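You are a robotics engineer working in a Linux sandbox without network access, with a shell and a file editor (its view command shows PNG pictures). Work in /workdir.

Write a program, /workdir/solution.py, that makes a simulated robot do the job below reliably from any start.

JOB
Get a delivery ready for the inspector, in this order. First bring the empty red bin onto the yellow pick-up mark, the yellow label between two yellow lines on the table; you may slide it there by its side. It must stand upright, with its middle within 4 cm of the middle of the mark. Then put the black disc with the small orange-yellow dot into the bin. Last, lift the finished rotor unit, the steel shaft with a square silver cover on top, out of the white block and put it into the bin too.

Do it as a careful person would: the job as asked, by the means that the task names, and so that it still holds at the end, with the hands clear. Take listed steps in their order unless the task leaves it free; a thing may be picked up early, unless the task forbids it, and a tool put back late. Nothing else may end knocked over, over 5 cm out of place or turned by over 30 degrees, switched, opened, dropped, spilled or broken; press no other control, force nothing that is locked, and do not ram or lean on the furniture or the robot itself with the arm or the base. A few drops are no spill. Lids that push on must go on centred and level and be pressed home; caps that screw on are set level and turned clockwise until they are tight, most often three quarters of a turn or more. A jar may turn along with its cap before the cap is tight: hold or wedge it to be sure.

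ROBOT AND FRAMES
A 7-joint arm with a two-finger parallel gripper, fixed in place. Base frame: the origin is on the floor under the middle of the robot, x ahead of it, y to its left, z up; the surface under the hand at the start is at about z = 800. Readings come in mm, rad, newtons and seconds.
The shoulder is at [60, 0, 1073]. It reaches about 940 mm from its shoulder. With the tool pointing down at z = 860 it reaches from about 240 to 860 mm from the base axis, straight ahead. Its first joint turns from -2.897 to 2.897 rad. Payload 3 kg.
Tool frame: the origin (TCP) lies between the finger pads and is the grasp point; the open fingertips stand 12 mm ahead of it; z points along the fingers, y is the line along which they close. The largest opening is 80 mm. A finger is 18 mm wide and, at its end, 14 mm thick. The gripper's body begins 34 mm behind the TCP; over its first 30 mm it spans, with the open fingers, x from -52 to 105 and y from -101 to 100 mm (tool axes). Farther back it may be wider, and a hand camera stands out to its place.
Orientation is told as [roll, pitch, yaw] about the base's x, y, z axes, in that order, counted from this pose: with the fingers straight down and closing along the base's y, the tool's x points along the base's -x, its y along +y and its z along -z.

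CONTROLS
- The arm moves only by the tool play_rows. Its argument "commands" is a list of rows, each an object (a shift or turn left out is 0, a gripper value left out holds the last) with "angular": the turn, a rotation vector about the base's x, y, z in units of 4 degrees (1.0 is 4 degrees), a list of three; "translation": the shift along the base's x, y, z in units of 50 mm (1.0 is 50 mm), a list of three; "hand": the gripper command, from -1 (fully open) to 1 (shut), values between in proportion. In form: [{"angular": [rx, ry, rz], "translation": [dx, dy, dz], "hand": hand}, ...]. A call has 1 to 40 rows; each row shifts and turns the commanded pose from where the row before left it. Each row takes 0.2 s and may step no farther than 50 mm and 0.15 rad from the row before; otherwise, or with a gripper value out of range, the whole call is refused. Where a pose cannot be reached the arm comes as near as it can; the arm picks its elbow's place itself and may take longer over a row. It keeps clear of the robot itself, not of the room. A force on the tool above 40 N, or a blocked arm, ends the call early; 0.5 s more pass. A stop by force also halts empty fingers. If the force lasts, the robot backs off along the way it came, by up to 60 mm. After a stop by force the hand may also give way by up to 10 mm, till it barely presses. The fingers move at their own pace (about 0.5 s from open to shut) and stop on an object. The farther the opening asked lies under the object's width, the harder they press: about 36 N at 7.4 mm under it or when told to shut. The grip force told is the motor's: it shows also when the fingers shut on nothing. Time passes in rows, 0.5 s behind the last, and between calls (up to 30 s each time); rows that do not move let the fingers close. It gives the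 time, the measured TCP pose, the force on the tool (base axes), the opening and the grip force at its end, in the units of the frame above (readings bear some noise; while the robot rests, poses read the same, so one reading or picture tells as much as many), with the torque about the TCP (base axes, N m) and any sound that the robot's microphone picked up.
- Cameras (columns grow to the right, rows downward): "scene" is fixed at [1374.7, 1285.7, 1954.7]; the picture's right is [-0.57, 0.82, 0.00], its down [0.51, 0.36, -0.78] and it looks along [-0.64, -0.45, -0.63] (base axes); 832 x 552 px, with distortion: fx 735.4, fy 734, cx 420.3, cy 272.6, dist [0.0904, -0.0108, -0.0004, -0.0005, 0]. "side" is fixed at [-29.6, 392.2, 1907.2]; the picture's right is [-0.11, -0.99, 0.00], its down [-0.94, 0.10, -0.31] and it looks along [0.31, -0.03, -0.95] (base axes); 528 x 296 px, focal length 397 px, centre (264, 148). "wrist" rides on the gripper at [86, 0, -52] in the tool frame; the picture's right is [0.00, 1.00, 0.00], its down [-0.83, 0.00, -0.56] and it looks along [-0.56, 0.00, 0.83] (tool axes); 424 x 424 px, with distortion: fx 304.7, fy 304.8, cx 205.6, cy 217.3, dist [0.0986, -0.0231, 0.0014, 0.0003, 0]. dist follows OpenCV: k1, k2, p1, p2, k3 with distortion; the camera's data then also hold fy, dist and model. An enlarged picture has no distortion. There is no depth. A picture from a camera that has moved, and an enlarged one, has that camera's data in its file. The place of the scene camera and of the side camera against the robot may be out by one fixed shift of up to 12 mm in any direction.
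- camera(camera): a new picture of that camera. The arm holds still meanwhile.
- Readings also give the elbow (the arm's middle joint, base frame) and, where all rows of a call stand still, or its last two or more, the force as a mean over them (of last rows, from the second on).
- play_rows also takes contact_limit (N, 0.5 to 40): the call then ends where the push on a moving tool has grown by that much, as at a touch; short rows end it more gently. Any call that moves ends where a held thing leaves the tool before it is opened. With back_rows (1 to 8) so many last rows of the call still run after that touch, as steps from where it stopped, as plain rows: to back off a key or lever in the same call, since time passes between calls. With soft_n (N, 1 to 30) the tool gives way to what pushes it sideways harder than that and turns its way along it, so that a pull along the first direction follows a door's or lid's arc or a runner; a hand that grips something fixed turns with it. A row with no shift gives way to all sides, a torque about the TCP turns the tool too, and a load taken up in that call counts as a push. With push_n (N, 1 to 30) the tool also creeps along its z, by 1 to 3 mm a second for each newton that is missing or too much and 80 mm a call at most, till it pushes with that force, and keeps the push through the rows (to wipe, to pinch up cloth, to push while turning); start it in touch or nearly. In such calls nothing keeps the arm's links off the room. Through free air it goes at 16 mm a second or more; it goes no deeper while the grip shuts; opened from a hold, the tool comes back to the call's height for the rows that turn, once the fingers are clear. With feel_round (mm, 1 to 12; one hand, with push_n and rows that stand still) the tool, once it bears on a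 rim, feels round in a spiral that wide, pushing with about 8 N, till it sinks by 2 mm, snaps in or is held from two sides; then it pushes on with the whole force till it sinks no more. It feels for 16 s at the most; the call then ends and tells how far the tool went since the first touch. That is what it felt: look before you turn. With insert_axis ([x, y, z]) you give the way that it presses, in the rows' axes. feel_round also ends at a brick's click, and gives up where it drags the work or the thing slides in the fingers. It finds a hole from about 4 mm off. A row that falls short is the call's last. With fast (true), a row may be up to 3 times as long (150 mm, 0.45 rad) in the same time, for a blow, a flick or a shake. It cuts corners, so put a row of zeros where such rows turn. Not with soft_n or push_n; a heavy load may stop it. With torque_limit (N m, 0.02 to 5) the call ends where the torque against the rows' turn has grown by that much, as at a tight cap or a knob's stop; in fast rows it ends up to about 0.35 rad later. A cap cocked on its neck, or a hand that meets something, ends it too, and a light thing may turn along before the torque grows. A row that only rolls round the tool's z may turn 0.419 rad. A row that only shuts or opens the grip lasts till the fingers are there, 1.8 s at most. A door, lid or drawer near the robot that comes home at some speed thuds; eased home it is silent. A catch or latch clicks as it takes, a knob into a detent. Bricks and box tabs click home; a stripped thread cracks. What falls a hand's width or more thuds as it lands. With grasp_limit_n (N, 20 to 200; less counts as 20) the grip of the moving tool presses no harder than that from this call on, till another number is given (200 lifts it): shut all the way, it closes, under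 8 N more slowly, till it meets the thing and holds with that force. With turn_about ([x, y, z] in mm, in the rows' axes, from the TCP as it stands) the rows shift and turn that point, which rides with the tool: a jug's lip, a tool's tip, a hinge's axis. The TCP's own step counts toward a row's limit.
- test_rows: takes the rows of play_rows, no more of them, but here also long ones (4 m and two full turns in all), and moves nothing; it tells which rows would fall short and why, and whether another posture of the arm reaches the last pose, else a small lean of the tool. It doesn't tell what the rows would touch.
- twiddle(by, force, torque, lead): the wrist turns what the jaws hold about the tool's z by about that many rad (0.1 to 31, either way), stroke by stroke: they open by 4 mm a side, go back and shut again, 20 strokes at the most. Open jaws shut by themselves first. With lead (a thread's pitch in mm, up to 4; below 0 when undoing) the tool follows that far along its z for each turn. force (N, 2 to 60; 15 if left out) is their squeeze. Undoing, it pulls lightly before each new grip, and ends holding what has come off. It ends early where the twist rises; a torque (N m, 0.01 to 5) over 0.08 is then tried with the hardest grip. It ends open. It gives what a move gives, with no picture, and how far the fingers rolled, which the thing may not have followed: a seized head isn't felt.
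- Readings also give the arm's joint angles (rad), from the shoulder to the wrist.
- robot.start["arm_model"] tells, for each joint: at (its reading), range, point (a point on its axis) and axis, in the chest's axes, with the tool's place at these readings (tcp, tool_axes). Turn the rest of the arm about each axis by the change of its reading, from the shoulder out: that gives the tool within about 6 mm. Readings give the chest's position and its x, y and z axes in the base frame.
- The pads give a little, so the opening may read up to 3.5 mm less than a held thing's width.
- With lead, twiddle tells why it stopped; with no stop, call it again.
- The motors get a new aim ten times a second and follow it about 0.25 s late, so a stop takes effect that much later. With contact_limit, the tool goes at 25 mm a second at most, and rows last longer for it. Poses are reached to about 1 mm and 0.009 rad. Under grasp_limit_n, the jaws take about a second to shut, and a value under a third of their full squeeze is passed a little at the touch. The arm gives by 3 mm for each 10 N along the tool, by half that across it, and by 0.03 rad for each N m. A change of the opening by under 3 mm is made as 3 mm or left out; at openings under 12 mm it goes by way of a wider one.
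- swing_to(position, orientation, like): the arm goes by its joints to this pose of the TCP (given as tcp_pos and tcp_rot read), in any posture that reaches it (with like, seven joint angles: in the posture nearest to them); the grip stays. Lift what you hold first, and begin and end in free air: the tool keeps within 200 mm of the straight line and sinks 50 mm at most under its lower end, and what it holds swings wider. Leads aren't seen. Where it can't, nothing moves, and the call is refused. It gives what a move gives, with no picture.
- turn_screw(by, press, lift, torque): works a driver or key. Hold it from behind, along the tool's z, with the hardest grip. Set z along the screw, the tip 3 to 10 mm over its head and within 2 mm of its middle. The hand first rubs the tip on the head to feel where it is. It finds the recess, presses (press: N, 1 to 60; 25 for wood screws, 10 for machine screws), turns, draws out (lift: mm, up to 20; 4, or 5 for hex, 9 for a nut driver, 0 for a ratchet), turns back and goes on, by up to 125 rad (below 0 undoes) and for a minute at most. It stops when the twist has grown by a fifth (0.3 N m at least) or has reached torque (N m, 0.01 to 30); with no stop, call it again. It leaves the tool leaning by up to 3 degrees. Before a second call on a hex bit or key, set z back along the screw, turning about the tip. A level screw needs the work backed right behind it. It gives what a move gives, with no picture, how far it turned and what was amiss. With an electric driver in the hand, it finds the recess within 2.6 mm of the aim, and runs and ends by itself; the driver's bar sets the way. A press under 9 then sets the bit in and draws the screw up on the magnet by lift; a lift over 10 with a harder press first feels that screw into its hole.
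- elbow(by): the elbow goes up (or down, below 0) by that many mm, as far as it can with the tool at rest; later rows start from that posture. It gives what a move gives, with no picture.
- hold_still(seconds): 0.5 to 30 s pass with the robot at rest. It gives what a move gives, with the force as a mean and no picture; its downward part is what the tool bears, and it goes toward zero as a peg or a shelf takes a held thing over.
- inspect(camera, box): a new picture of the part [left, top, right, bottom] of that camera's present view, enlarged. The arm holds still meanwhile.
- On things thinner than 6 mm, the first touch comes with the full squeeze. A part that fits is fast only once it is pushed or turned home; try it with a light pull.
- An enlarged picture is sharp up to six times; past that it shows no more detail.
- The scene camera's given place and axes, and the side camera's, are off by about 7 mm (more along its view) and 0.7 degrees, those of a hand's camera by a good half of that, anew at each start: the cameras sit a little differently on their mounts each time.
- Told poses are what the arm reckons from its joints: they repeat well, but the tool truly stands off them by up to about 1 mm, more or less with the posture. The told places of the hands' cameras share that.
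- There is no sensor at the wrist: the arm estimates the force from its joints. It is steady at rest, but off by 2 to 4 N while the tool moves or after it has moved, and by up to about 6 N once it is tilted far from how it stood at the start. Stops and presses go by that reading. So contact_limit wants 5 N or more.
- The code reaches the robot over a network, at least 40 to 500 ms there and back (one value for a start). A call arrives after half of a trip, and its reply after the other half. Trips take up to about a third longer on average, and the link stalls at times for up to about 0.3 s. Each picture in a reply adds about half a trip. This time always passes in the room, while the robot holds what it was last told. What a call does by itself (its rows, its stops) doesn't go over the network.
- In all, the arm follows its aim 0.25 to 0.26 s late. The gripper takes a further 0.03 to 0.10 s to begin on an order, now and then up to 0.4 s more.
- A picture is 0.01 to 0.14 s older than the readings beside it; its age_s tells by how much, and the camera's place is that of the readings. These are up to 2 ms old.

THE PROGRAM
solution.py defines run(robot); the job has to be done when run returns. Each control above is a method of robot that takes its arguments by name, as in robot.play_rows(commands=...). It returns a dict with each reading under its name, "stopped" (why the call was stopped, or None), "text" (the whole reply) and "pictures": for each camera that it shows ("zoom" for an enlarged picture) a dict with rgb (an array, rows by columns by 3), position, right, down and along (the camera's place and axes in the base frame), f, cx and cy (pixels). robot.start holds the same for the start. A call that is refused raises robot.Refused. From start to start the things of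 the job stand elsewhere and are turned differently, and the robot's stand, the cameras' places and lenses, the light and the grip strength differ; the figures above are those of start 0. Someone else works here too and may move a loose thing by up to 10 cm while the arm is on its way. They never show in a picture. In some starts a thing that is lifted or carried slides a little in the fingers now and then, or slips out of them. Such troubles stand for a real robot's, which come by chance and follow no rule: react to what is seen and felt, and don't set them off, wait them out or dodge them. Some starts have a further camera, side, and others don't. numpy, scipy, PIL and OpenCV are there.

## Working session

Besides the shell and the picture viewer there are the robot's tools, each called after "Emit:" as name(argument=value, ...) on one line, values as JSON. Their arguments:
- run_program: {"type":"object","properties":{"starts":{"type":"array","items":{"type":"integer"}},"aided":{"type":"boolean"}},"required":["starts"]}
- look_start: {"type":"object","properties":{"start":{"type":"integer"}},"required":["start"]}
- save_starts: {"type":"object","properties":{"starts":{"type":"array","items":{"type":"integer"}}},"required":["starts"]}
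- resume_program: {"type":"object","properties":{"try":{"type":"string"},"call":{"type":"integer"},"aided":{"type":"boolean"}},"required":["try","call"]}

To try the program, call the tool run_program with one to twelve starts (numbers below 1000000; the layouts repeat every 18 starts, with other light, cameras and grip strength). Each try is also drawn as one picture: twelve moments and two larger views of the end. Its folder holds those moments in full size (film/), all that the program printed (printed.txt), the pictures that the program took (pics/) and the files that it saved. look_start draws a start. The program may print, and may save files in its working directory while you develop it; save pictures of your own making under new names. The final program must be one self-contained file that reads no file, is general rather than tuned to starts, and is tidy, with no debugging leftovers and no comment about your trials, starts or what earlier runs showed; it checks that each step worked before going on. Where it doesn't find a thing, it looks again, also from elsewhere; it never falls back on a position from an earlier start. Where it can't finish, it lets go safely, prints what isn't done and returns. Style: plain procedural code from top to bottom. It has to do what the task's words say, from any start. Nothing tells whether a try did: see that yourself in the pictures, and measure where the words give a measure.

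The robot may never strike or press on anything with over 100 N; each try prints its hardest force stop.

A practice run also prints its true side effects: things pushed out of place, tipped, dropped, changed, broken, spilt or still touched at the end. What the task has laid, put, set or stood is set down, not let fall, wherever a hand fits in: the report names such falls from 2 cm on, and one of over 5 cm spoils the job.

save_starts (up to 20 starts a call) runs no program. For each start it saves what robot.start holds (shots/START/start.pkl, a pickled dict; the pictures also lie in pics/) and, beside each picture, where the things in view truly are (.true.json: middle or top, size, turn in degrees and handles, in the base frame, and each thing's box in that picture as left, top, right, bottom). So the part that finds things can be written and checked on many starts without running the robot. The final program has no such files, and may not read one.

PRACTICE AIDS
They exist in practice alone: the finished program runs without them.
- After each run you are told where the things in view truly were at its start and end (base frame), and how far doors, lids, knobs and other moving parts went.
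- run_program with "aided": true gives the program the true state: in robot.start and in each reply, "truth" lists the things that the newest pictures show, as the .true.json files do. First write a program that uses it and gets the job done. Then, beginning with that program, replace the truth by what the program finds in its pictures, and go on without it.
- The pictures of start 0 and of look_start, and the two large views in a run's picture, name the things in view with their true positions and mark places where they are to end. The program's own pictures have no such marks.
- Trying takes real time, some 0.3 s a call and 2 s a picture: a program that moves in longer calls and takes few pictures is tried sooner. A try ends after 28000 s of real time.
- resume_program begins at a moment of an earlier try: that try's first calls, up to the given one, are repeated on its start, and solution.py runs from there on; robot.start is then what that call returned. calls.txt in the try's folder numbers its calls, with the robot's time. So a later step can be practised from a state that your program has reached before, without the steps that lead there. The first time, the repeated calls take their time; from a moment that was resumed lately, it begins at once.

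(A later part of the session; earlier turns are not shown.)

```bash
cd /workdir && cat src/b_pictures.py src/c_bin.py src/d_things.py
```

```text
# ---------------------------------------------------------------- pictures

def make_view(reply, camera):
    """A picture with its camera's data, and the pixels that the hand or its load may hide."""
    picture = reply["pictures"][camera]
    view = {"rgb": np.asarray(picture["rgb"], np.float32)[..., :3],
            "place": np.array(picture["position"], float),
            "axes": np.array([picture["right"], picture["down"], picture["along"]], float).T,
            "focal": np.array([picture["f"], picture.get("fy", picture["f"])], float),
            "centre": np.array([picture["cx"], picture["cy"]], float),
            "dist": np.array(picture.get("dist", np.zeros(5)), float)}
    rows, columns = np.indices(view["rgb"].shape[:2])
    view["free"] = np.ones(rows.shape, bool)
    if camera == "wrist":
        place, axes = tool_pose(reply)
        ray = rays(view, np.stack([columns, rows], -1)) @ view["axes"].T @ axes
        at_fingers = CAMERA_PLACE - ray * (CAMERA_PLACE[0] / np.minimum(ray[..., :1], -1e-3))
        between = (np.abs(at_fingers[..., 1]) < 24) & (reply["finger_gap"] > 75)
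        view["free"] = (at_fingers[..., 2] > (26 if reply["finger_gap"] > 75 else 56)) | between
    return view


def corrected(view, mount):
    """The view with its camera shifted and turned by mount, in the camera's own axes."""
    return dict(view, place=view["place"] + view["axes"] @ mount[:3], axes=view["axes"] @ turn(mount[3:6]))


def rays(view, pixels):
    """The rays through pixels, in the camera's axes, at depth 1."""
    bent = (np.asarray(pixels, float) - view["centre"]) / view["focal"]
    flat = cv2.undistortPoints(bent.reshape(-1, 1, 2), np.eye(3), view["dist"]).reshape(bent.shape)
    return np.concatenate([flat, np.ones_like(flat[..., :1])], -1)


def on_level(view, pixels, height):
    ray = rays(view, pixels) @ view["axes"].T
    return view["place"] + ray * ((TABLE + height - view["place"][2]) / np.minimum(ray[..., 2:], -1e-3))


def flatten(view, points):
    local = (points - view["place"]) @ view["axes"]
    return local[..., :2] / np.maximum(local[..., 2:], 5.0)


def project(view, points):
    flat = np.clip(flatten(view, points), -1.3, 1.3)
    x, y = flat[..., 0], flat[..., 1]
    k1, k2, p1, p2, k3 = view["dist"]
    r2 = x * x + y * y
    swell = 1 + r2 * (k1 + r2 * (k2 + r2 * k3))
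    bent = np.stack([x * swell + 2 * p1 * x * y + p2 * (r2 + 2 * x * x),
                     y * swell + 2 * p2 * x * y + p1 * (r2 + 2 * y * y)], -1)
    return bent * view["focal"] + view["centre"]


def sample(image, pixels):
    """The image's values at an array of pixels with two leading axes; zero outside it."""
    return cv2.remap(image.astype(np.float32), pixels.astype(np.float32), None, cv2.INTER_LINEAR)


def ground(middle, half, step, height=0.0):
    """A square grid of points on a level."""
    ticks = np.arange(-half, half + step / 2, step)
    x, y = np.meshgrid(middle[0] + ticks, middle[1] + ticks)
    return np.stack([x, y, np.full_like(x, TABLE + height)], -1)


def colours(view):
    """Red, green and blue, smoothed a little."""
    return cv2.GaussianBlur(view["rgb"], (0, 0), 0.7).transpose(2, 0, 1)


def red_mask(view):
    r, g, b = colours(view)
    return (r - g > 0.13 * (r + g) + 3) & (g - b < 0.4 * (r - b) + 3)


def yellow_mask(view):
    r, g, b = colours(view)
    return (np.minimum(r, g) - b > 0.16 * (r + g) / 2 + 8) & (g > 0.62 * r)


# ---------------------------------------------------------------- finding the bin

def bin_corners():
    angles = np.concatenate([k * QUARTER + np.linspace(0, QUARTER, 3) for k in range(4)])
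    signs = np.repeat([[1, 1], [-1, 1], [-1, -1], [1, -1]], 3, axis=0)
    ring = signs * (BIN_HALF - BIN_CORNER) + BIN_CORNER * np.stack([np.cos(angles), np.sin(angles)], -1)
    return np.array([[x, y, z] for z in (0, BIN_HEIGHT) for x, y in ring])


def beyond_outline(view, spot, flat):
    """By how many pixels points of the picture lie outside the outline of a bin at spot."""
    corners = flatten(view, to_base(spot, bin_corners()))
    hull = corners[cv2.convexHull(corners.astype(np.float32), returnPoints=False)[:, 0]]
    sides = np.roll(hull, -1, 0) - hull
    normals = sides[:, ::-1] * [1, -1] / (np.linalg.norm(sides, axis=1, keepdims=True) + 1e-9)
    return (flat @ normals.T - (hull * normals).sum(1)).max(-1) * view["focal"][0]


def red_patch(view):
    """The largest red patch, and the rays along its border where nothing cuts into it."""
    mask = ndimage.binary_opening(ndimage.binary_closing(red_mask(view), iterations=2), iterations=2)
    labels, count = ndimage.label(mask)
    sizes = np.bincount(labels.ravel())[1:]
    if count == 0 or sizes.max() < 300:
        return np.zeros_like(mask), None
    patch = ndimage.binary_fill_holes(labels == 1 + sizes.argmax())
    hull = cv2.convexHull(np.argwhere(patch)[:, ::-1].astype(np.int32))
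    filled = cv2.fillConvexPoly(np.zeros(patch.shape, np.uint8), hull, 1)
    outer = ~ndimage.binary_erosion(filled, iterations=4) & ndimage.binary_erosion(view["free"], iterations=5)
    border = np.argwhere(patch & ~ndimage.binary_erosion(patch) & outer)[:, ::-1]
    return patch, rays(view, border[::1 + len(border) // 400])[:, :2] if len(border) > 40 else None


def find_bin(view, expected=None):
    """The spot of the upright bin, its yaw along its length; None unless its outline fits well."""
    patch, border = red_patch(view)
    if border is None:
        return None
    probes = np.argwhere(view["free"])[::37, ::-1]
    red, flat = patch[probes[:, 1], probes[:, 0]], rays(view, probes)[:, :2]
    middle = on_level(view, np.argwhere(patch).mean(0)[::-1], 0.6 * BIN_HEIGHT)
    slack = 6 * view["focal"][0] / np.linalg.norm(middle - view["place"])
    guesses = [(middle[0], middle[1], yaw) for yaw in np.arange(6) * np.pi / 6]
    best, best_overlap = None, 0.8
    for guess in guesses if expected is None else [expected] + guesses:
        spot = np.array(guess, float)
        for scale in (3 * slack, slack / 3):
            spot = least_squares(lambda s: beyond_outline(view, s, border) + 1, spot, loss="cauchy",
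                                 f_scale=scale, x_scale=[100, 100, 1], max_nfev=25).x
        inside = beyond_outline(view, spot, flat) < 0
        overlap = (inside & red).sum() / max((inside | red).sum(), 1)
        if overlap > best_overlap + 0.02 and np.mean(np.abs(beyond_outline(view, spot, border)) < 2 * slack) > 0.8:
            best, best_overlap = spot, overlap
    return best


def fit_mount(views, spot):
    """The hand camera's mounting error, from views of the bin from opposite sides; None if they disagree."""
    borders = [red_patch(view)[1] for view in views]
    spread = np.array([3.5, 3.5, 5.5, 0.006, 0.006, 0.006, 0.5])

    def misfit(x):
        edges = [beyond_outline(corrected(v, x), x[7:], b) + 0.5 + x[6] for v, b in zip(views, borders)]
        edges = np.concatenate(edges)
        return np.concatenate([np.arcsinh(edges) / 3, x[:7] / spread])

    fit = least_squares(misfit, np.concatenate([np.zeros(7), spot]), loss="soft_l1",
                        x_scale=np.concatenate([spread, [5, 5, 0.03]]))
    return fit.x, np.abs(fit.fun[:-7]).mean() * 3


# ---------------------------------------------------------------- finding the other things

def correlate(image, kernel):
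    return cv2.filter2D(image.astype(np.float32), -1, kernel.astype(np.float32), borderType=cv2.BORDER_CONSTANT)


def kernel_axes(half, step, yaw=0.0):
    """The two coordinates, in axes turned by yaw, of the cells of a square kernel."""
    ticks = np.arange(-(half // step), half // step + 1) * step
    x, y = np.meshgrid(ticks, ticks)
    return x * np.cos(yaw) + y * np.sin(yaw), y * np.cos(yaw) - x * np.sin(yaw)


def peak(score):
    return np.unravel_index(np.argmax(score), score.shape)


def edges_of(rgb, free, step):
    """The edges of an image with step mm a cell: their strength up to 1, with twice their normal's angle as the phase."""
    image = cv2.GaussianBlur(np.log(rgb + 25), (0, 0), 0.8)
    image = np.dstack([image.mean(2), 3 * (image[..., 0] - image[..., 2])])
    slope = (np.gradient(image, axis=1) + 1j * np.gradient(image, axis=0)) / step
    edges = (slope ** 2).sum(2) / ((np.abs(slope) ** 2).sum(2) + 0.012 ** 2)
    return edges * ndimage.binary_erosion(free, iterations=3)


def edge_field(view, grid, step):
    pixels = project(view, grid)
    return edges_of(sample(view["rgb"], pixels), sample(view["free"], pixels) > 0.99, step)


def edge_match(edges, kernel):
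    return (correlate(edges.real, kernel.real) + correlate(edges.imag, kernel.imag)) / np.abs(kernel).sum()


def find_mark(views, near):
    """The spot of the mark, its y axis leading away from the robot. The bin may hide most of it."""
    spot = None
    for half, step, yaws in ((520, 4, np.arange(60) * np.pi / 60), (150, 1.5, np.arange(-8, 9) * 0.006)):
        grid = ground(near if spot is None else spot, half, step)
        seen, yellow, covered = np.zeros((3,) + grid.shape[:2])
        for view in views:
            pixels, red = project(view, grid), ndimage.binary_dilation(red_patch(view)[0], iterations=2)
            seen += sample(view["free"] & ~red, pixels)
            yellow += sample(yellow_mask(view) & view["free"] & ~red, pixels)
            covered = np.maximum(covered, sample(red, pixels))
        yellow = yellow / np.maximum(seen, 1)
        plain = np.where(seen > 0.5, 1 - yellow, 0.3 * (1 - covered))
        best = -np.inf
        for yaw in yaws + (0 if spot is None else spot[2]):
            u, v = kernel_axes(135, step, yaw)
            outside = np.min([np.maximum(np.abs(u - x) - a, np.abs(v - y) - b) for x, y, a, b in MARK_PATCHES], 0)
            paint = np.clip(0.5 - outside / step, 0, 1)
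            margin = (outside > 4) & (outside < 22)
            score = (correlate(yellow, paint - margin) - correlate(plain, 0.5 * paint)) * step ** 2
            if score.max() > best:
                best, found = score.max(), np.array([*grid[peak(score)][:2], yaw])
        spot = found
    spot[2] = wrap(spot[2], bearing(spot) - np.pi, np.pi)
    return spot if best > 600 else None


def find_disc(view, near, half, height, dotted=True):
    """The middle of the black disc, with its orange dot in sight if dotted, that lies on a level; or None."""
    step = 1.5
    grid = ground(near, half + 45, step, height + 0.65 * DISC_HEIGHT)
    pixels = project(view, grid)
    r, g, b = (sample(channel, pixels) for channel in view["rgb"].transpose(2, 0, 1))
    seen = sample(view["free"], pixels)
    light = np.log(np.maximum(r, np.maximum(g, b)) + 12) * seen
    u, v = kernel_axes(45, step)
    distance = np.hypot(u, v)
    face = (distance > 11) & (distance < DISC_RADIUS)
    around = (distance > DISC_RADIUS) & (distance < DISC_RADIUS + 7)
    contrast = (correlate(light, around) / np.maximum(correlate(seen, around), 1)
                - correlate(light, face) / np.maximum(correlate(seen, face), 1))
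    contrast[correlate(seen, face) < 0.97 * face.sum()] = 0
    orange = cv2.GaussianBlur(np.minimum(r - b, 2.5 * (g - b)), (0, 0), 1.0)
    tint = correlate(np.abs(r - b), face) / face.sum()
    dot = cv2.dilate(orange, (np.abs(distance - DOT_CIRCLE) < DOT_RADIUS).astype(np.uint8))
    dark = correlate(light, face) / face.sum() < np.log(0.75 * np.median(view["rgb"].max(2)) + 12)
    rim = edge_match(edge_field(view, grid, step), np.exp(2j * np.arctan2(v, u)) * (np.abs(distance - DISC_RADIUS) < 2.3))
    score = (rim + contrast) * dark * (rim > 0.7) * (contrast > 0.1)
    score *= dot > np.maximum(25, 4.5 * tint) if dotted else 1
    return grid[peak(score)] if score.any() else None


def fit_outline(view, near, play, height, corners, period):
    """The best score and spot, within play of near, of a level polygon that repeats each period of yaw."""
    corners = np.array([complex(*corner) for corner in corners])
    size = np.abs(corners).max() + 6
    grid = ground(near, size + play, 1.0, height)
    edges, allowed = edge_field(view, grid, 1.0), np.linalg.norm(grid[..., :2] - near[:2], axis=2) <= play
    best = -np.inf, None
    for yaw in np.arange(0, period, 0.06):
        u, v = kernel_axes(size, 1.0, yaw)
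        kernel = np.zeros(u.shape, complex)
        for start, side in zip(corners, np.roll(corners, -1) - corners):
            local = (u + 1j * v - start) * abs(side) / side
            weight = np.exp(-(local.imag / 1.5) ** 2) * (local.real > 0) * (local.real < abs(side))
            kernel -= weight * (side / abs(side) * np.exp(1j * yaw)) ** 2
        score = edge_match(edges, kernel) * allowed
        if score.max() > best[0]:
            best = score.max(), np.array([*grid[peak(score)][:2], yaw])
    return best


def find_standing_unit(view, near, half):
    """The spots of the block and of the cover, known by its hub and ribs, of the unit in it; or None."""
    step = 1.5
    grid = ground(near, half + 35, step, COVER_TOP - 2)
    edges = edge_field(view, grid, step)
    u, v = kernel_axes(42, step)
    distance, rings = np.hypot(u, v), np.exp(2j * np.arctan2(v, u))
    wheel = np.minimum(edge_match(edges, rings * (np.abs(distance - 13) < 6)),
                       2 * edge_match(edges, rings * (np.abs(distance - 35) < 6)))
    ribs = correlate(np.abs(edges), (distance < 36) / (distance < 36).sum())
    square = [(x * BLOCK_HALF, y * BLOCK_HALF) for x, y in ((1, 1), (-1, 1), (-1, -1), (1, -1))]
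    octagon = [turn(UP * k * QUARTER)[:2, :2] @ [COVER_HALF, y] for k in range(4) for y in (-COVER_FLAT, COVER_FLAT)]
    for _ in range(4):
        if wheel.max() < 0.25:
            break
        hub = grid[peak(wheel)]
        cover_score, cover = fit_outline(view, hub, 7, COVER_TOP, octagon, QUARTER)
        block_score, block = fit_outline(view, hub, 16, BLOCK_HEIGHT, square, QUARTER)
        if block_score > 0.33 and cover_score + ribs[peak(wheel)] > 1.22:
            return block, cover
        wheel[np.linalg.norm(grid - hub, axis=2) < 40] = 0
    return None


def unit_axis(toward, tilt):
    return np.stack([np.cos(toward) * np.sin(tilt), np.sin(toward) * np.sin(tilt), np.cos(tilt)], -1)


@cache
def unit_contour():
    """Rows of: height over the tip, radius, angle from the side facing the camera, 1 if it runs round, weight."""
    rows = []
    for side in (-QUARTER, QUARTER):
        rows += [(s, 7, side, 0, 1) for s in (5, 20, 35, 50)] + [(s, 18.5, side, 0, 1) for s in (67, 84, 102, 119)]
        rows += [(s, 17, side, 0, -0.6) for s in (20, 50)] + [(s, 29, side, 0, -0.6) for s in (75, 105)]
        rows += [(s, 41, side * share, 1, 0.8) for s in (135, 152) for share in (0.15, 0.45)]
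        rows += [(62, 18.5, side * 0.55, 1, 1.2), (93, 18.5, side * 0.3, 1, 0.5), (-12, 7, side, 0, -0.8)]
    return np.array(rows + [(0, 4, 0, 1, 1.5), (124, 18.5, 0, 1, 0.5)]).T


def unit_match(view, edges, states):
    """How well each state, (x, y, z of the core, heading, tilt), agrees with the edges of a view."""
    height, reach, angle, circles, weight = unit_contour()[..., None]
    core, axis = states[:, None, :3], unit_axis(states[:, None, 3], states[:, None, 4])
    side = np.cross(axis, view["place"] - core)
    side /= np.linalg.norm(side, axis=-1, keepdims=True)
    front = np.cross(side, axis)
    points = core + (height - UNIT_CORE) * axis + reach * (np.cos(angle) * front + np.sin(angle) * side)
    tangents = (1 - circles) * axis + circles * (np.cos(angle) * side - np.sin(angle) * front)
    run = (flatten(view, points + tangents) - flatten(view, points)) @ [1, 1j]
    found = sample(edges, project(view, points)) @ [1, 1j]
    return -(found * np.conj(run) / (run + 1e-12)).real @ weight[:, 0] / weight[weight > 0].sum()


def find_fallen_unit(views, near, half):
    """The tip, heading and tilt of the unit where it lies or leans, from views that overlap; or None."""
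    fields = [edges_of(view["rgb"], view["free"], 1.3) for view in views]
    fields = [np.dstack([field.real, field.imag]) for field in fields]
    cores = np.concatenate([ground(near, half, 7, height) for height in (30, 58, 86)])
    busy = sum(sample(cv2.GaussianBlur(np.hypot(*field.transpose(2, 0, 1)), (0, 0), 12), project(view, cores))
               for view, field in zip(views, fields))
    cores = cores.reshape(-1, 3)[np.argsort(-busy.ravel())[:1500]]
    states = np.array([[*core, toward, tilt] for core in cores for toward in np.arange(30) * np.pi / 15
                       for tilt in ((LYING_TILT,) if core[2] < TABLE + 40 else (1.15, 1.75))])
    random = np.random.default_rng(0)
    for spread in (1.0, 0.8, 0.6, 0.45, 0.3, 0.2, 0.12, 0.0):
        soft = [cv2.GaussianBlur(field, (0, 0), 0.5 + 1.5 * spread) for field in fields]
        score = np.concatenate([sum(unit_match(view, field, part) for view, field in zip(views, soft))
                                for part in np.array_split(states, 1 + len(states) // 5000)]) / len(views)
        tip_height = states[:, 2] - UNIT_CORE * np.cos(states[:, 4]) - TABLE
        score += 0.06 * np.exp(-((tip_height - 10) / 6) ** 2 - ((states[:, 4] - LYING_TILT) / 0.06) ** 2)
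        best = states[np.argsort(-score)[:40 + int(250 * spread)]]
        states = np.repeat(best, 25, 0)
        states = np.concatenate([best, states + random.normal(size=states.shape) * [5, 5, 10, 0.1, 0.18] * spread])
    core, (toward, tilt) = best[0, :3], best[0, 3:]
    return (core - UNIT_CORE * unit_axis(toward, tilt), toward, tilt) if score.max() > 0.48 else None


def find_fixtures(views, bin_spot):
    """Points of the table on which every view shows coloured equipment, with room round a red stop button."""
    grid = ground(SHOULDER, 1100, 10, 35)
    seen, cool, red = np.zeros((3,) + grid.shape[:2])
    for view in views:
        r, g, b = colours(view)
        tint = (g + b - 2 * r) / (g + b + 2 * r + 30)
        pixels = project(view, grid)
        visible = (sample(view["free"], pixels) > 0.5) & (beyond_outline(view, bin_spot, flatten(view, grid)) > 8)
        seen += visible
        for votes, mask in ((cool, tint > np.median(tint) + 0.065), (red, red_mask(view))):
            mask = ndimage.binary_dilation(ndimage.binary_opening(mask, iterations=2), iterations=3)
            votes += visible * (sample(mask, pixels) > 0.5)
    button = ndimage.binary_dilation((seen > 1) & (red == seen), np.ones((7, 7)))
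    return grid[button | (seen > 0) & (cool == seen)][:, :2]
```

```bash
cd /workdir && cat src/e_motion.py src/f_look.py; cat dev.py
```

```text
# ---------------------------------------------------------------- room for the hand

def overreach(place, axes):
    """By how much a tool pose lies beyond the arm's reach; below zero if within it."""
    wrist = place - WRIST_LENGTH * axes[:, 2] - SHOULDER
    along = wrist @ axes[:, 2]
    return np.hypot(along, np.linalg.norm(wrist - along * axes[:, 2]) - WRIST_OFFSET) - ARM_LENGTH


def within_reach(place, axes):
    return place - heading(bearing(place)) * max(0.0, 1.1 * overreach(place, axes) + 4)


def drawn_in(poses):
    return [(within_reach(place, axes), axes) for place, axes in poses]


def lean_out(place, axes, most):
    """The tool axes, leant away from the robot as far as it takes to reach place."""
    return turn(np.clip((overreach(place, axes) + 4) / 200, 0, most) * heading(bearing(place) - QUARTER)) @ axes


def wrist_yaw(yaw, place):
    """The yaw as the last joint has to make it, counted from the arm's bearing."""
    return wrap(yaw - bearing(place), np.mean(YAW_RANGE) - np.pi)


@cache
def hand_points(opening):
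    """Points on the fingers, the gripper's body, its camera and its flange, in the tool frame."""
    def sheet(profile, half_width):
        line = np.concatenate([np.linspace(a, b, 2 + int(apart(a, b) / 5)) for a, b in zip(profile, profile[1:])])
        return [(x, y, z) for x, z in line for y in np.linspace(-half_width, half_width, 2 + int(half_width / 2.5))]

    fingers = [(x, side * (opening / 2 + y), z) for x in (-9, 9) for side in (-1, 1)
               for y, z in ((0, 12), (14, 12), (17, 0), (21, -12), (27, -30))]
    flange = [(50 * np.cos(a), 50 * np.sin(a), z) for a in np.arange(12) * np.pi / 6 for z in (-120, -160, -200)]
    return np.array(fingers + flange + sheet([(-25, -105), (-17, -34), (17, -34), (25, -105)], 101)
                    + sheet([(-30, -46), (-52, -46), (-52, -82)], 25) + sheet([(27, -90), (80, -70)], 15)
                    + sheet([(75, -61), (96, -46), (110, -68)], 22), float)


def arm_points(place, axes, opening):
    """Points on the downward hand and under the wrist joint and forearm, which stand out to the arm's left."""
    out = heading(bearing(place))
    left = np.cross(out, axes[:, 2]) / np.linalg.norm(np.cross(out, axes[:, 2]))
    joint = place - WRIST_LENGTH * axes[:, 2] + WRIST_OFFSET * np.cross(left, axes[:, 2])
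    shell = [(x, y, z) for x, z in ((55, 0), (39, -39), (0, -55), (-50, -48), (-110, -36)) for y in range(-55, 131, 37)]
    return np.concatenate([place + hand_points(opening) @ axes.T, joint + np.array(shell) @ [out, left, np.cross(out, left)]])


def bin_walls(spot):
    """Obstacles are upright boxes: (spot, half length, half width, height)."""
    (a, b), wall = BIN_HALF - BIN_WALL / 2, BIN_WALL / 2
    return [((*to_base(spot, [x, y, 0])[:2], spot[2]), u + wall, v + wall, BIN_HEIGHT)
            for x, y, u, v in ((a, 0, 0, b), (-a, 0, 0, b), (0, b, a, 0), (0, -b, a, 0))]


def clearance(job, points, boxes=()):
    """The least distance of each set of points from the fixtures, the block, the unit in it and the boxes."""
    boxes = list(boxes) + [(job["block"], BLOCK_HALF, BLOCK_HALF, BLOCK_HEIGHT)]
    if job["cover"] is not None:
        boxes.append((job["cover"], COVER_HALF, COVER_HALF, COVER_TOP + 8))
    least = job["fixtures"].query(points[..., :2], distance_upper_bound=100)[0] - 5
    for spot, a, b, height in boxes:
        local = to_spot(spot, points)
        outside = np.stack([np.abs(local[..., 0]) - a, np.abs(local[..., 1]) - b, local[..., 2] - height], -1)
        least = np.minimum(least, np.linalg.norm(np.maximum(outside, 0), axis=-1) + np.minimum(outside.max(-1), 0))
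    return least.min(-1)


def room_along(job, poses, boxes=()):
    """The clearance of the hand, shut on the disc, in each pose."""
    return clearance(job, np.array([arm_points(*pose, 2 * DISC_RADIUS)[::2] for pose in poses]), boxes)


# ---------------------------------------------------------------- moving

def here(job):
    return tool_pose(job["now"])


def tilt_and_yaw(axes):
    """The tool's tilt from straight down, as a rotation vector in axes that follow its yaw, and that yaw."""
    normal = np.cross(-UP, axes[:, 2])
    sine = np.linalg.norm(normal)
    tilt = normal / max(sine, 1e-9) * np.arctan2(sine, -axes[2, 2])
    level = turn(-tilt) @ axes @ TOOL_DOWN
    return tilt @ level, np.arctan2(level[1, 0], level[0, 0])


def way(start, goal, speed):
    """One pose a row from start to goal, at speed mm/s: round the shoulder, the wrist kept within its range."""
    ends = []
    for place, axes in (start, goal):
        tilt, yaw = tilt_and_yaw(axes)
        ends.append(np.array([bearing(place), radius(place), place[2], wrist_yaw(yaw, place), *tilt]))
    change = ends[1] - ends[0]
    length = np.linalg.norm([change[0] * max(ends[0][1], ends[1][1]), change[1], change[2]])
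    angle = abs(change[0] + change[3]) + np.linalg.norm(change[4:])
    count = max(1, int(np.ceil(max(length / (0.2 * speed), angle / min(0.13, speed / 1000 + 0.01)))))
    states = ends[0] + np.arange(1, count + 1)[:, None] / count * change
    return [(SHOULDER * [1, 1, 0] + s[1] * heading(s[0]) + UP * s[2], turn(UP * (s[0] + s[3])) @ turn(s[4:]) @ TOOL_DOWN)
            for s in states]


def line(start, goal, speed):
    """Like way, but straight."""
    poses = way(start, goal, speed)
    return [(place, axes) for place, (_, axes) in zip(np.linspace(start[0], goal[0], len(poses) + 1)[1:], poses)]


def follow(job, poses, opening=None, feel=None):
    """Play the poses. False if a touch of feel newtons ended them; Trouble if something else did."""
    rows, (place, axes) = [], here(job)
    for next_place, next_axes in poses:
        rows.append({"translation": ((next_place - place) / 50).tolist(),
                     "angular": (Rotation.from_matrix(next_axes @ axes.T).as_rotvec() / np.radians(4)).tolist()})
        place, axes = next_place, next_axes
    if opening is not None:
        rows[0]["hand"] = 1 - opening / 40
    for last in range(len(rows), 0, -40)[::-1]:
        part = rows[max(last - 40, 0):last]
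        job["now"] = job["robot"].play_rows(commands=part, **({"contact_limit": feel} if feel else {}))
        if job["load"] and job["now"]["finger_gap"] < job["least_gap"]:
            lost, job["load"] = job["load"], None
            if lost != "bin":
                job[lost] = here(job)[0]
                if job[lost][2] > TABLE + HARMLESS_HEIGHT[lost]:
                    job["fallen"].add(lost)
                    job["dotted"] = job["dotted"] and lost != "disc"
            raise Slip(f"the {lost} slipped out of the fingers")
        if "leant on" in job["now"]["text"]:
            raise Trouble("the arm brushed against something")
        if job["now"]["stopped"] and feel:
            return False
        if job["now"]["stopped"]:
            raise Trouble("the arm was stopped")
        if np.linalg.norm(here(job)[0] - poses[last - 1][0]) > 25:
            raise Trouble("the arm fell short of its aim")
    return True


def move(job, place, axes=None, speed=200, opening=None, feel=None):
    start = here(job)
    return follow(job, way(start, (place, start[1] if axes is None else axes), speed), opening, feel)


def feel_to(job, place, speed, force, axes=None):
    """Move gently; False if something is in the way. The force reading drifts, so only a repeated touch counts."""
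    axes = here(job)[1] if axes is None else axes
    for _ in range(4):
        start = here(job)[0]
        if move(job, place, axes, speed, feel=force) or np.linalg.norm(here(job)[0] - place) < 3:
            return True
        if np.linalg.norm(here(job)[0] - start) < 5:
            break
    return False


def set_down(job, place, slack):
    """Lower the load until it rests about at place; False if it meets something more than slack above."""
    if not feel_to(job, place + UP * slack, 25, 8):
        return False
    feel_to(job, place - UP * 3, 10, 6)
    return True


def at_height(place, height):
    return np.array([place[0], place[1], TABLE + height])


def rise(job, height=TRAVEL_HEIGHT):
    """Straight up, slowly while the hand may be between walls."""
    if here(job)[0][2] < TABLE + BIN_HEIGHT + 15:
        move(job, at_height(here(job)[0], BIN_HEIGHT + 25), speed=60)
    place, axes = here(job)
    if place[2] < TABLE + height - 5:
        move(job, within_reach(at_height(place, height), axes))


def travel(job, place, axes, opening=None, speed=190):
    """Over everything on the table to a pose, drawn in wherever the arm would not reach."""
    rise(job)
    follow(job, drawn_in(way(here(job), (within_reach(place, axes), axes), speed)), opening)


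def straighten(job):
    """Bring the elbow back on top of the arm; over long moves it creeps sideways, toward the joints' limits."""
    place, axes = here(job)
    swivel, angle = abs(job["now"]["joint angles"][2]), bearing(place)
    if swivel > 1.1:
        travel(job, at_height(SHOULDER + 520 * heading(angle), 420), aim(angle))
    if swivel > 0.45:
        now = job["now"]
        like = [angle, 0.2, 0, *now["joint angles"][3:]]
        job["now"] = job["robot"].swing_to(position=now["tcp_pos"], orientation=now["tcp_rot"], like=like)
    if swivel > 1.1:
        travel(job, place, axes)


def grasp(job, name, least_gap, most_gap):
    """Shut the fingers; True if they hold something as wide as expected."""
    job["now"] = job["robot"].play_rows(commands=[{"hand": 1}])
    held = least_gap <= job["now"]["finger_gap"] <= most_gap and not job["now"]["stopped"]
    job["load"], job["least_gap"] = name if held else None, 0.6 * least_gap
    job["fallen"].discard(job["load"])
    return held


def release(job, opening):
    """Open the fingers by degrees, so that the load settles gently."""
    gap, job["load"] = job["now"]["finger_gap"] if job["load"] else opening, None
    widths = np.linspace(min(gap + 4, opening), opening, 1 + int(max(opening - gap, 0) / 6))
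    job["now"] = job["robot"].play_rows(commands=[{"hand": 1 - width / 40} for width in widths])


# ---------------------------------------------------------------- looking round

def look(job):
    reply = dict(job["now"], pictures=job["robot"].camera(camera="wrist")["pictures"])
    return corrected(make_view(reply, "wrist"), job["mount"])


def look_from(job, angle, distance, height, wrist, slant):
    """A view from that bearing, distance and height; it looks off the vertical by slant, toward the fingers."""
    axes = aim(angle + wrist, angle + wrist, slant - CAMERA_TILT)
    camera = at_height(SHOULDER + distance * heading(angle), height)
    travel(job, camera - axes @ CAMERA_PLACE, axes, opening=80)
    straighten(job)
    return look(job)


def look_at_bin(job):
    """A view of the whole bin from the robot's side of it."""
    angle, distance = bearing(job["bin"]), radius(job["bin"])
    near = np.clip(distance - 210, 260, 590)
    return look_from(job, angle, near, 430, 0.0, np.clip(np.arctan2(distance - near, 380) + 0.06, 0.3, 0.7))


def look_down_on(job, point, height, left=0, out=0):
    distance = np.clip(radius(point), 400, 720)
    return look_from(job, bearing(point) + left / distance, distance + out, height, QUARTER, 0.0)


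def search(job, finder, name, views, around):
    """What finder gives for the first view that shows the thing: those given, then new ones round a bearing."""
    for view in views:
        found = finder(view)
        if found is not None:
            return found
    for swing in (0.0, 0.5, -0.5, 1.0, -1.0, -1.5):
        for viewpoint in ((570, 520, QUARTER, 0.0), (350, 500, 0.0, 0.55)):
            job["views"].append(look_from(job, np.clip(around + swing, -1.7, 1.7), *viewpoint))
            found = finder(job["views"][-1])
            if found is not None:
                return found
    raise Trouble(f"the {name} is nowhere to be seen")


def middle_of(view):
    return on_level(view, view["centre"], 60)


def in_bin(job, point):
    return np.all(np.abs(to_spot(job["bin"], point)[:2]) < BIN_HALF)


def bearing_of_red(reply):
    """Where the fixed cameras show the most red on the table, else where the hand is."""
    best, most = bearing(reply["tcp_pos"]), 20
    grid = ground(SHOULDER, 900, 10, 0.6 * BIN_HEIGHT)
    for camera in set(reply["pictures"]) - {"wrist"}:
        view = make_view(reply, camera)
        red = sample(red_mask(view), project(view, grid)) * (np.linalg.norm(grid - SHOULDER, axis=2) < 920)
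        amount = correlate(red, np.ones((17, 17)))
        if amount.max() > most:
            best, most = bearing(grid[peak(amount)]), amount.max()
    return best


def red_round_bin(job):
    """Where the fixed camera shows red on a grid round the bin."""
    view = make_view(job["robot"].camera(camera="scene"), "scene")
    return sample(red_mask(view), project(view, ground(job["bin"], 270, 5, BIN_HEIGHT / 2))) > 0.5


def bin_has_stayed(job, red_before):
    """True if the fixed camera had the bin well in sight, and shows it nowhere else now."""
    fresh = red_round_bin(job) & ~ndimage.binary_dilation(red_before)
    return red_before.sum() > 900 and ndimage.binary_opening(fresh).sum() < 40


def locate_bin(job):
    job["bin"] = search(job, lambda view: find_bin(view, job["bin"]), "bin", [look_at_bin(job)], bearing(job["bin"]))


def locate_standing_unit(job, views, around):
    job["block"], job["cover"] = search(job, lambda view: find_standing_unit(view, middle_of(view), 380),
                                        "rotor unit", views, around)


def locate_disc(job):
    """Find the disc and measure it from straight above. Once it has fallen, its dot may face down."""
    def finder(view):
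        disc = find_disc(view, middle_of(view), 400, 0)
        if disc is None and not job["dotted"]:
            disc = find_disc(view, job["disc"], 300, 0, dotted=False)
        if disc is not None and in_bin(job, disc):
            disc = find_disc(view, disc, 15, BIN_FLOOR, job["dotted"])
        return disc if disc is not None and 200 < radius(disc) < 900 else None

    if job["disc"] is None:
        job["disc"] = search(job, finder, "disc", job["views"][::-1], bearing(job["mark"]) + 0.6)
    for _ in range(4):
        before = job["disc"]
        job["disc"] = search(job, finder, "disc", [look_down_on(job, before, 350)], bearing(before))
        if apart(before, job["disc"]) < 40:
            return
    raise Trouble("the disc does not stay in one place")


def locate_loose_unit(job):
    """The tip, heading and tilt of the unit that has left the hand; None if it stands in the block again."""
    bench = [to_base(job["mark"], [x, y, 0]) for x in (0, -220, -440, -660) for y in (-330, -60)]
    places = [job["unit"]] + sorted(bench, key=lambda place: apart(place, job["unit"]))
    for _ in range(len(places) + 2):
        near = places.pop(0) if places else job["unit"]
        views = [look_down_on(job, near, 420, *offset) for offset in ((0, 30), (-100, -110), (100, -110))]
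        standing = find_standing_unit(views[0], job["block"], 60) if apart(near, job["block"]) < 200 else None
        if standing is not None:
            (job["block"], job["cover"]), job["unit"] = standing, None
            return None
        found = find_fallen_unit(views, near, 220)
        if found is not None:
            job["unit"] = found[0] + UNIT_CORE * unit_axis(*found[1:])
            if apart(job["unit"], near) < 90:
                return found
            places.insert(0, job["unit"])
    raise Trouble("the rotor unit is nowhere to be seen")


def survey(job):
    """Find the bin, true up the hand camera on it, then find the mark and what stands in the way."""
    job["mount"], angle = np.zeros(6), bearing_of_red(job["robot"].start)
    job["views"] = [look_from(job, angle, 380, 500, 0.0, 0.52)]
    job["bin"] = search(job, find_bin, "bin", job["views"], angle)
    for _ in range(3):
        angle, distance = bearing(job["bin"]), radius(job["bin"])
        views = [look_at_bin(job), look_from(job, angle, np.clip(distance + 20, 450, 590), 520, np.pi, 0.0)]
        spots = [find_bin(view, job["bin"]) for view in views]
        if all(spot is not None for spot in spots):
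            job["bin"] = spots[1]
            fit, misfit = fit_mount(views, spots[1])
            if misfit < 0.6 and apart(*spots) < 32:
                job["mount"], job["bin"] = fit[:6], fit[7:]
                job["views"] = [corrected(view, fit) for view in job["views"] + views]
                break
        else:
            locate_bin(job)
    job["mark"] = search(job, lambda _: find_mark(job["views"], job["bin"]), "mark", job["views"][:1], angle)
    locate_standing_unit(job, job["views"][::-1], bearing(job["mark"]) + 0.6)
    job["fixtures"] = cKDTree(find_fixtures(job["views"], job["bin"]))




# ---- development wrapper
_run = run
DROPS = {}
def run(robot):
    import pickle, sys, traceback, time
    log = open('log.txt', 'w'); last = {}; shots = []; state = dict(robot.start)
    drops = list(DROPS.get(round(robot.start['tcp_pos'][0]), DROPS.get(0, []))); seen = [0]
    class W:
        Refused = robot.Refused; start = robot.start
        def __getattr__(s, name):
            def call(**kw):
                fn = '>'.join(f.name for f in traceback.extract_stack()[:-1]); job = _job()
                if name == 'play_rows' and job.get('load') and drops and job['load'] == drops[0][0] and drops[0][1] in fn:
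                    seen[0] += 1
                    if seen[0] > drops[0][2]:
                        k = int(len(kw['commands']) * drops[0][3]); seen[0] = 0; drops.pop(0)
                        if k: robot.play_rows(commands=kw['commands'][:k])
                        robot.play_rows(commands=[{'hand': 1 - min(80, state['finger_gap'] + 16) / 40}, {}, {}]); kw = dict(commands=[{'hand': 1}]); print('      DROP', file=log)
                r0 = getattr(robot, name)(**kw); state.update({'stopped': None, **r0}); r = dict(state)
                st = [f.name for f in traceback.extract_stack()[:-1]]; st = [n for n in st[st.index('run'):] if n not in ('run', 'follow', 'move', 'call')]
                print(f"{r['clock']:.1f} {'>'.join(st)} {name if name != 'play_rows' else len(kw['commands'])} p{[round(x) for x in r['tcp_pos']]} F{r['wrist_force']} g{r['finger_gap']}/{r['finger_force']:.0f} q{r['joint angles'][2]:.1f} {(r['stopped'] or '').replace('the force on the tool changed by as much as was asked','TOUCH').replace('stopped in ','')[:50]} {'REACH' if 'out of reach' in r['text'] else ''} {' '.join(l for l in r['text'].splitlines() if l.startswith('heard'))[:80]}", file=log)
                tr = r0.get('truth')
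                for t in ((tr['things'] if isinstance(tr, dict) else tr) if tr else []):
                    if t['name'] in ('red bin', 'test disc', 'pressed rotor unit', 'white unit stand', 'bench scale'):
                        k = (t['centre'], t.get('yaw'), t.get('tilt'))
                        if last.get(t['name']) != k: print('      TRUE', t['name'], *k, file=log)
                        last[t['name']] = k
                if name == 'camera' and kw['camera'] == 'wrist': shots.append({**{k: v for k, v in r.items() if k != 'text'}, 'stack': st, 'job': {k: (v.copy() if hasattr(v, 'copy') else v) for k, v in _job().items() if k not in ('robot', 'now', 'views', 'fixtures')}})
                log.flush(); return r0
            return call
    def _job():
        f = sys._getframe()
        while f and 'job' not in f.f_locals: f = f.f_back
        return f.f_locals['job'] if f else {}
    try: _run(W())
    except Exception: print(traceback.format_exc()[-900:])
    finally: pickle.dump(shots, open('shots.pkl', 'wb')); log.close()
```

```bash
cd /workdir && ls -d */ | head -50; cat lg.py; cat rep.py; ls runs 2>/dev/null | tail -15
```

```text
pics/
runs/
shots/
src/
src_bak1/
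src_bak2/
src_bak3/
start0/
v/
import sys,glob,re
# compact log: lg.py RUN t0 t1
f=glob.glob(f'runs/{sys.argv[1]}')[0]; t0=float(sys.argv[2]) if len(sys.argv)>2 else 0; t1=float(sys.argv[3]) if len(sys.argv)>3 else 1e9; t=0; out=[]
for l in open(f+'/log.txt'):
    if not l.startswith(' '): t=float(l.split()[0])
    if t0<=t<=t1:
        l=re.sub(r'\.0\b','',l.strip()).replace(', ',',').replace('look_at_bin>','').replace('look_from>','').replace('pressed rotor ','').replace('test ','').replace('red ','').replace('lift_unit_from_block','lift').replace('next_step>','').replace('put_disc>','').replace('put_unit>','').replace('look_down_on>','').replace('carry_disc_into_bin','carry').replace('locate_','L')
        if l.startswith('TRUE'): out[-1:]=[(out[-1] if out else '')+' |'+l[4:]]
        elif ' camera ' in l: out[-1:]=[(out[-1] if out else '')+' CAM']
        else: out.append(l)
print('\n'.join(l[:190] for l in out if not (('travel' in l or 'rise' in l) and '|' not in l and 'row' not in l and 'CAM' not in l)))
import sys,glob,re
# events of a batch: rep.py 016
for f in sorted(glob.glob(f'runs/{sys.argv[1]}_*'),key=lambda f:int(f.split('start')[1])):
    L=open(f+'/log.txt').read().splitlines(); forces=[int(m.group(1)) for l in L for m in [re.search(r'grasp .*/(\d+)',l)] if m]
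    print(f[5:],'grip',max(forces or [0]),'end',L and [l for l in L if l[0]!=' '][-1].split()[0],'|',open(f+'/printed.txt').read().strip().replace('\n','; ')[-400:])
    for l in L:
        if 'left the tool' in l or 'passed its' in l or 'heard' in l or 'REACH' in l or 'blocked' in l: print('     ',re.sub(r'\.0\b','',l).replace(', ',',')[:170])
032_start57
032_start58
032_start59
032_start60
032_start61
032_start62
032_start63
032_start64
032_start65
033_start66
033_start67
033_start70
033_start74
033_start77
033_start83
```

```bash
cd /workdir && python rep.py 033; for s in 67 74 83; do echo == $s; python lg.py 033_start$s | cut -c1-170 | tail -22; done
```

```text
033_start66 grip 26 end 194.9 | Trouble: the fingers missed the disc.; red 2973 2982 1 0; Trouble: the disc slipped out of the fingers.; Trouble: the disc slipped out of the fingers.; red 2975 2986 0 0; Done: the bin is on the mark, with the disc and the unit in it.
      106.9 next_step>put_disc 10 p[426,626,848] F[-1.1,0.5,-0.5] g0/18 q-0.1 row 1: the held thing left the tool; the commanded  
      137 next_step>put_disc 17 p[307,526,841] F[0.3,0.9,0.1] g0/20 q-0.1 row 11: the held thing left the tool; the commande  
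033_start67 grip 34 end 140.8 | Trouble: the disc slipped out of the fingers.; red 2023 2034 0 0; Done: the bin is on the mark, with the disc and the unit in it.
      72.9 next_step>put_disc 30 p[379,393,842] F[1.5,-0.4,-1] g0/25 q-0.1 row 10: the held thing left the tool; the commande  
033_start70 grip 29 end 91.4 | red 2080 2115 3 0; Done: the bin is on the mark, with the disc and the unit in it.
033_start74 grip 27 end 130.9 | Trouble: the fingers missed the disc.; red 2427 671 0 0; Done: the bin is on the mark, with the disc and the unit in it.
033_start77 grip 34 end 125.6 | Trouble: the fingers missed the bin's wall.; red 2869 2840 0 0; Done: the bin is on the mark, with the disc and the unit in it.
033_start83 grip 25 end 146.6 | red 2047 2056 1 0; Done: the bin is on the mark, with the disc and the unit in it.
== 67
47.7 Lbin>travel 12 p[690,31,1176] F[0.5,-0.1,0.3] g79.8/0 q0.1 CAM
56.1 Ldisc>straighten swing_to p[342,562,1058] F[0.6,1.4,-0.3] g79.8/0 q0.1 CAM CAM
65.7 pick_disc 4 p[380,539,870] F[0.9,-1.4,-0.1] g79.8/0 q-0.1
68.8 pick_disc>feel_to 12 p[380,540,814] F[0.7,-0.9,1.1] g79.8/0 q-0.1
70.4 pick_disc>grasp 1 p[379,540,814] F[1,-0.4,1.2] g58.8/34 q-0.1
72.9 put_disc 30 p[379,393,842] F[1.5,-0.4,-1] g0/25 q-0.1 row 10: the held thing left the tool; the commande | disc [379,464,806] -106 0
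81.7 Lbin>straighten swing_to p[690,31,1175] F[1.2,1.5,0.5] g80.1/0 q-0.1 CAM
89.2 Ldisc>straighten swing_to p[346,420,1059] F[2,-0.2,-0.5] g80.1/0 q0.5 CAM
92.3 Ldisc>straighten swing_to p[343,490,1059] F[0.8,0.2,-1.6] g80.1/0 q0.2 CAM CAM
101.5 pick_disc 4 p[380,464,870] F[2,-0.7,2] g80.1/0 q-0.1
104.5 pick_disc>feel_to 12 p[379,464,814] F[0.3,-0.5,0.6] g80.1/0 q-0.1
106.2 pick_disc>grasp 1 p[379,464,814] F[0.6,-0.2,-0.3] g58.4/34 q-0.1 | disc [380,463,806] -106 0
112.3 put_disc 27 p[748,185,841] F[0,0.6,-2.2] g58.4/34 q-0.4 | disc [749,185,829] 180 2 CAM
115.3 put_disc 10 p[817,66,862] F[1,0.5,-1.2] g58.4/33 q-0.4 | disc [818,66,850] -180 2
117.2 set_down>feel_to 6 p[818,67,835] F[0.7,-0.2,-1.4] g58.4/33 q-0.4 | disc [818,67,823] 180 2
119.9 set_down>feel_to 10 p[817,66,822] F[2.1,-0.9,0.5] g58.4/34 q-0.4 row 10: TOUCH; the commanded pose now lies on the | disc [818,65,811] 180 2
121.5 set_down>feel_to 4 p[817,66,822] F[2.1,-0.4,1.3] g58.4/33 q-0.4 row 4: TOUCH; the commanded pose now lies on the r
123.1 release 3 p[817,66,822] F[1.9,-0.3,0.6] g72.4/0 q-0.4 | disc [817,65,810] 180 0
130.2 Lbin>travel 13 p[689,29,1176] F[1.6,0.7,1.4] g80.1/0 q-0.2 CAM
134.8 Ldisc>travel 17 p[774,105,1059] F[1.1,2,0.3] g80.1/0 q-0.2 CAM
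139.5 Lbin>travel 17 p[689,30,1174] F[2.1,0.8,-1.8] g80.1/0 q-0.3 CAM
140.8 Lbin>travel 1 p[689,29,1176] F[-0.1,0.9,-0.5] g80.1/0 q-0.3 CAM
== 74
42 Lbin>straighten swing_to p[513,493,1175] F[0.5,-1.6,-1.4] g79.9/0 q-0.2 CAM
48.3 Ldisc>travel 23 p[-17,610,1058] F[2.1,0.3,2] g79.9/0 q0.3 CAM CAM
57.8 pick_disc 4 p[23,612,870] F[-0.5,-1.1,0.4] g79.9/0 q-0 | disc [29,608,806] 136 0
61 pick_disc>feel_to 12 p[23,610,814] F[0.7,-2.4,-0.7] g79.9/0 q0 | disc [90,566,806] 130 0
62.5 pick_disc>grasp 1 p[23,610,814] F[0.7,-2.5,-0.6] g0/21 q0
63.9 pick_disc>release 1 p[23,610,814] F[0.8,-2.4,-0.7] g79.9/0 q0
71.8 Lbin>travel 15 p[513,492,1176] F[0.9,-1.9,0.4] g79.9/0 q-0.3 CAM
77.8 Ldisc>travel 23 p[-19,609,1058] F[0.9,-1.6,0.2] g79.9/0 q0.3 CAM
79.8 Ldisc>travel 3 p[47,568,1059] F[1.7,-2.1,0] g79.9/0 q0.2 CAM CAM
88.7 pick_disc 3 p[88,565,925] F[0.5,-1.7,-0.4] g79.9/0 q-0
94.1 pick_disc>feel_to 23 p[88,565,814] F[-0.2,-2.2,-0.5] g79.9/0 q-0
95.7 pick_disc>grasp 1 p[88,565,815] F[0.2,-2.4,-0.1] g59.2/27 q-0 | disc [89,566,806] 131 0
101.3 put_disc 24 p[447,646,843] F[0.3,-0.2,-2.4] g58.8/27 q-0.3 | disc [448,646,833] 41 8 CAM | disc [447,646,833] 41 8
104.5 put_disc 10 p[579,608,862] F[2,-0.6,-1.1] g58.8/27 q-0.3 | disc [580,608,853] 41 7
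106.5 set_down>feel_to 6 p[579,607,834] F[0.4,-1.3,-2.9] g58.8/27 q-0.2 | disc [580,607,825] 41 7
109.4 set_down>feel_to 10 p[578,607,820] F[2.1,-0.5,-1.6] g58.8/27 q-0.2 row 10: TOUCH; the commanded pose now lies on the | disc [579,607,811] 41 3
110.9 set_down>feel_to 2 p[580,608,820] F[2.6,-1.7,0.6] g58.8/27 q-0.2 row 2: TOUCH; the commanded pose now lies on the r | disc [580,607,811] 41 3
112.6 release 3 p[579,607,820] F[2.5,-1.6,0.7] g71.7/0 q-0.2 | disc [580,607,810] 41 0
119.9 Lbin>travel 13 p[514,492,1175] F[0.7,0.4,-1] g79.9/0 q-0 CAM
124.6 Ldisc>travel 17 p[496,574,1060] F[1.2,-1.6,-1] g79.9/0 q0 CAM
129.5 Lbin>travel 17 p[512,491,1175] F[1.1,-2,0.1] g79.9/0 q-0.1 CAM
130.9 Lbin>travel 1 p[514,492,1175] F[1.2,-2.1,-0.6] g79.9/0 q-0.1 CAM
== 83
67.7 Ldisc>travel 20 p[108,467,1059] F[0.8,1.3,-0.6] g80/0 q0.3 CAM CAM
78.8 pick_disc 4 p[148,458,870] F[0.9,-0.1,0.3] g80/0 q0.2
82.2 pick_disc>feel_to 12 p[148,457,813] F[0.2,0.2,0.1] g80/0 q0.1
84.1 pick_disc>grasp 1 p[148,457,813] F[-0.3,0.6,-0.2] g59.2/25 q0.1 | disc [151,458,806] -71 0
88.5 put_disc 17 p[376,718,842] F[0.8,1.7,-0.7] g59.2/25 q-0.1 | disc [377,717,835] -131 6 CAM | disc [377,716,835] -131 6
92.5 put_disc 10 p[511,679,860] F[1.3,0.6,-1.3] g59.2/25 q-0.1 | disc [512,678,852] -131 6
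94.5 set_down>feel_to 5 p[510,679,839] F[1.5,0,-0.9] g59.2/25 q-0.1 | disc [512,678,832] -131 6
97.5 set_down>feel_to 10 p[510,680,821] F[0.8,0.4,1.7] g59.2/25 q-0.1 | disc [512,679,814] -131 6
99.2 release 3 p[510,679,822] F[1,1.2,4.5] g71.5/0 q-0.1 | bin [523,650,850] 135 0 | disc [510,676,810] -131 0
107.7 Lbin>travel 15 p[453,549,1177] F[-0.7,1.5,0.3] g79.8/0 q0.1 CAM
111.9 bring_bin>travel 11 p[439,569,1015] F[0.4,1,0.2] g43.8/0 q0.3 CAM
114.4 bring_bin 3 p[440,568,925] F[-0.3,0.1,0.4] g43.8/0 q0.3
117.7 bring_bin>feel_to 11 p[440,570,875] F[0.3,0.9,0.1] g43.8/0 q0.3
119.7 bring_bin>grasp 1 p[440,569,876] F[-1.1,0.9,1] g3.9/25 q0.3 | bin [523,649,850] 134 0
121.4 bring_bin 3 p[440,569,904] F[1.2,-0.2,-2.3] g3.8/25 q0.2 | bin [524,647,850] 134 0 | disc [512,675,810] -131 0
122.8 bring_bin 2 p[446,573,905] F[0.5,0.4,-1.8] g3.8/25 q0.2 | bin [530,652,851] 135 0 | disc [517,679,810] -130 0
124.4 bring_bin>feel_to 6 p[446,573,904] F[-0.3,0,-1] g3.8/25 q0.2 row 3: TOUCH; the commanded pose now lies on the r | bin [530,652,850] 135 0 | disc [517,680,810] -130 
127.5 bring_bin>release 7 p[446,573,903] F[0.4,0,-0.2] g43.6/0 q0.2 | disc [518,680,810] -130 0
133.7 Lbin>travel 11 p[454,549,1176] F[0.2,0.4,-0.5] g79.6/0 q0.1 CAM
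139.1 Ldisc>travel 17 p[422,624,1059] F[2.1,0.5,0.2] g79.6/0 q0.2 CAM
144.4 Lbin>travel 17 p[454,548,1176] F[0.4,0.8,1] g79.6/0 q0.1 CAM
146.6 Lbin>travel 1 p[454,548,1177] F[0.2,0.8,0.9] g79.6/0 q0.1 CAM
```

```bash
cd /workdir && python lg.py 033_start83 0 68 | cut -c1-190; ls runs/033_start83; cat runs/033_start83/*.txt | grep -i -n "mark" | head; grep -n "124.4\|121.4\|122.8" runs/033_start83/log.txt
```

```text
2.8 survey>travel 10 p[217,434,1242] F[-0.2,0.3,-0.4] g80/0 q-0.1 | bin [310,766,850] -123 0 | disc [150,459,806] -71 0 | unit [51,765,886] -45 0 CAM
5.9 survey>travel 6 p[273,640,1177] F[0,1.3,0.3] g80/0 q-0.1 | white unit stand [51,765,834] -45 0 CAM
13.6 survey>travel 29 p[232,522,1228] F[-0.7,1.6,0.2] g80/0 q-0.2 CAM
22.4 survey>Lstanding_unit>search>travel 10 p[33,570,1229] F[0.5,-0.7,0.5] g80/0 q0.4 CAM
28.7 bring_bin>travel 14 p[404,700,1015] F[0.6,1.5,-0.1] g43.9/0 q0.3 | bench scale [368,354,809] -45 0 CAM
31.3 bring_bin 3 p[406,702,925] F[0.6,1,-0.2] g43.9/0 q0.3
35 bring_bin>feel_to 10 p[408,702,875] F[0.6,0.8,-0.3] g43.9/0 q0.3
36.9 bring_bin>grasp 1 p[407,702,875] F[-0.1,0.5,1] g3.9/25 q0.3 | bin [310,767,850] -123 0
38.7 bring_bin 4 p[406,703,904] F[0,0.3,-3.6] g4/25 q0.3 | bin [308,766,878] -123 1
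48.5 bring_bin 23 p[446,574,906] F[1.5,0.5,-3.4] g4/25 q0 | bin [527,656,880] 135 0
50.8 bring_bin>feel_to 7 p[447,573,875] F[-0.2,0.8,-1.4] g4/25 q0 | bin [528,655,850] 134 0
54.6 bring_bin>release 7 p[447,574,874] F[-0.9,1,1.5] g43.9/0 q0
61.4 Lbin>travel 11 p[453,549,1177] F[-0.5,-0.5,1.3] g80/0 q-0.2 CAM
67.7 Ldisc>travel 20 p[108,467,1059] F[0.8,1.3,-0.6] g80/0 q0.3 CAM CAM
calls.txt
film
film.png
log.txt
pics
printed.txt
shots.pkl
solution.py
141:Done: the bin is on the mark, with the disc and the unit in it.
62:121.4 next_step>bring_bin 3 p[440, 569, 904] F[1.2, -0.2, -2.3] g3.8/25 q0.2   
65:122.8 next_step>bring_bin 2 p[446, 573, 905] F[0.5, 0.4, -1.8] g3.8/25 q0.2   
68:124.4 next_step>bring_bin>feel_to 6 p[446, 573, 904] F[-0.3, 0.0, -1.0] g3.8/25 q0.2 row 3: TOUCH; the commanded pose now lies on the r  
```

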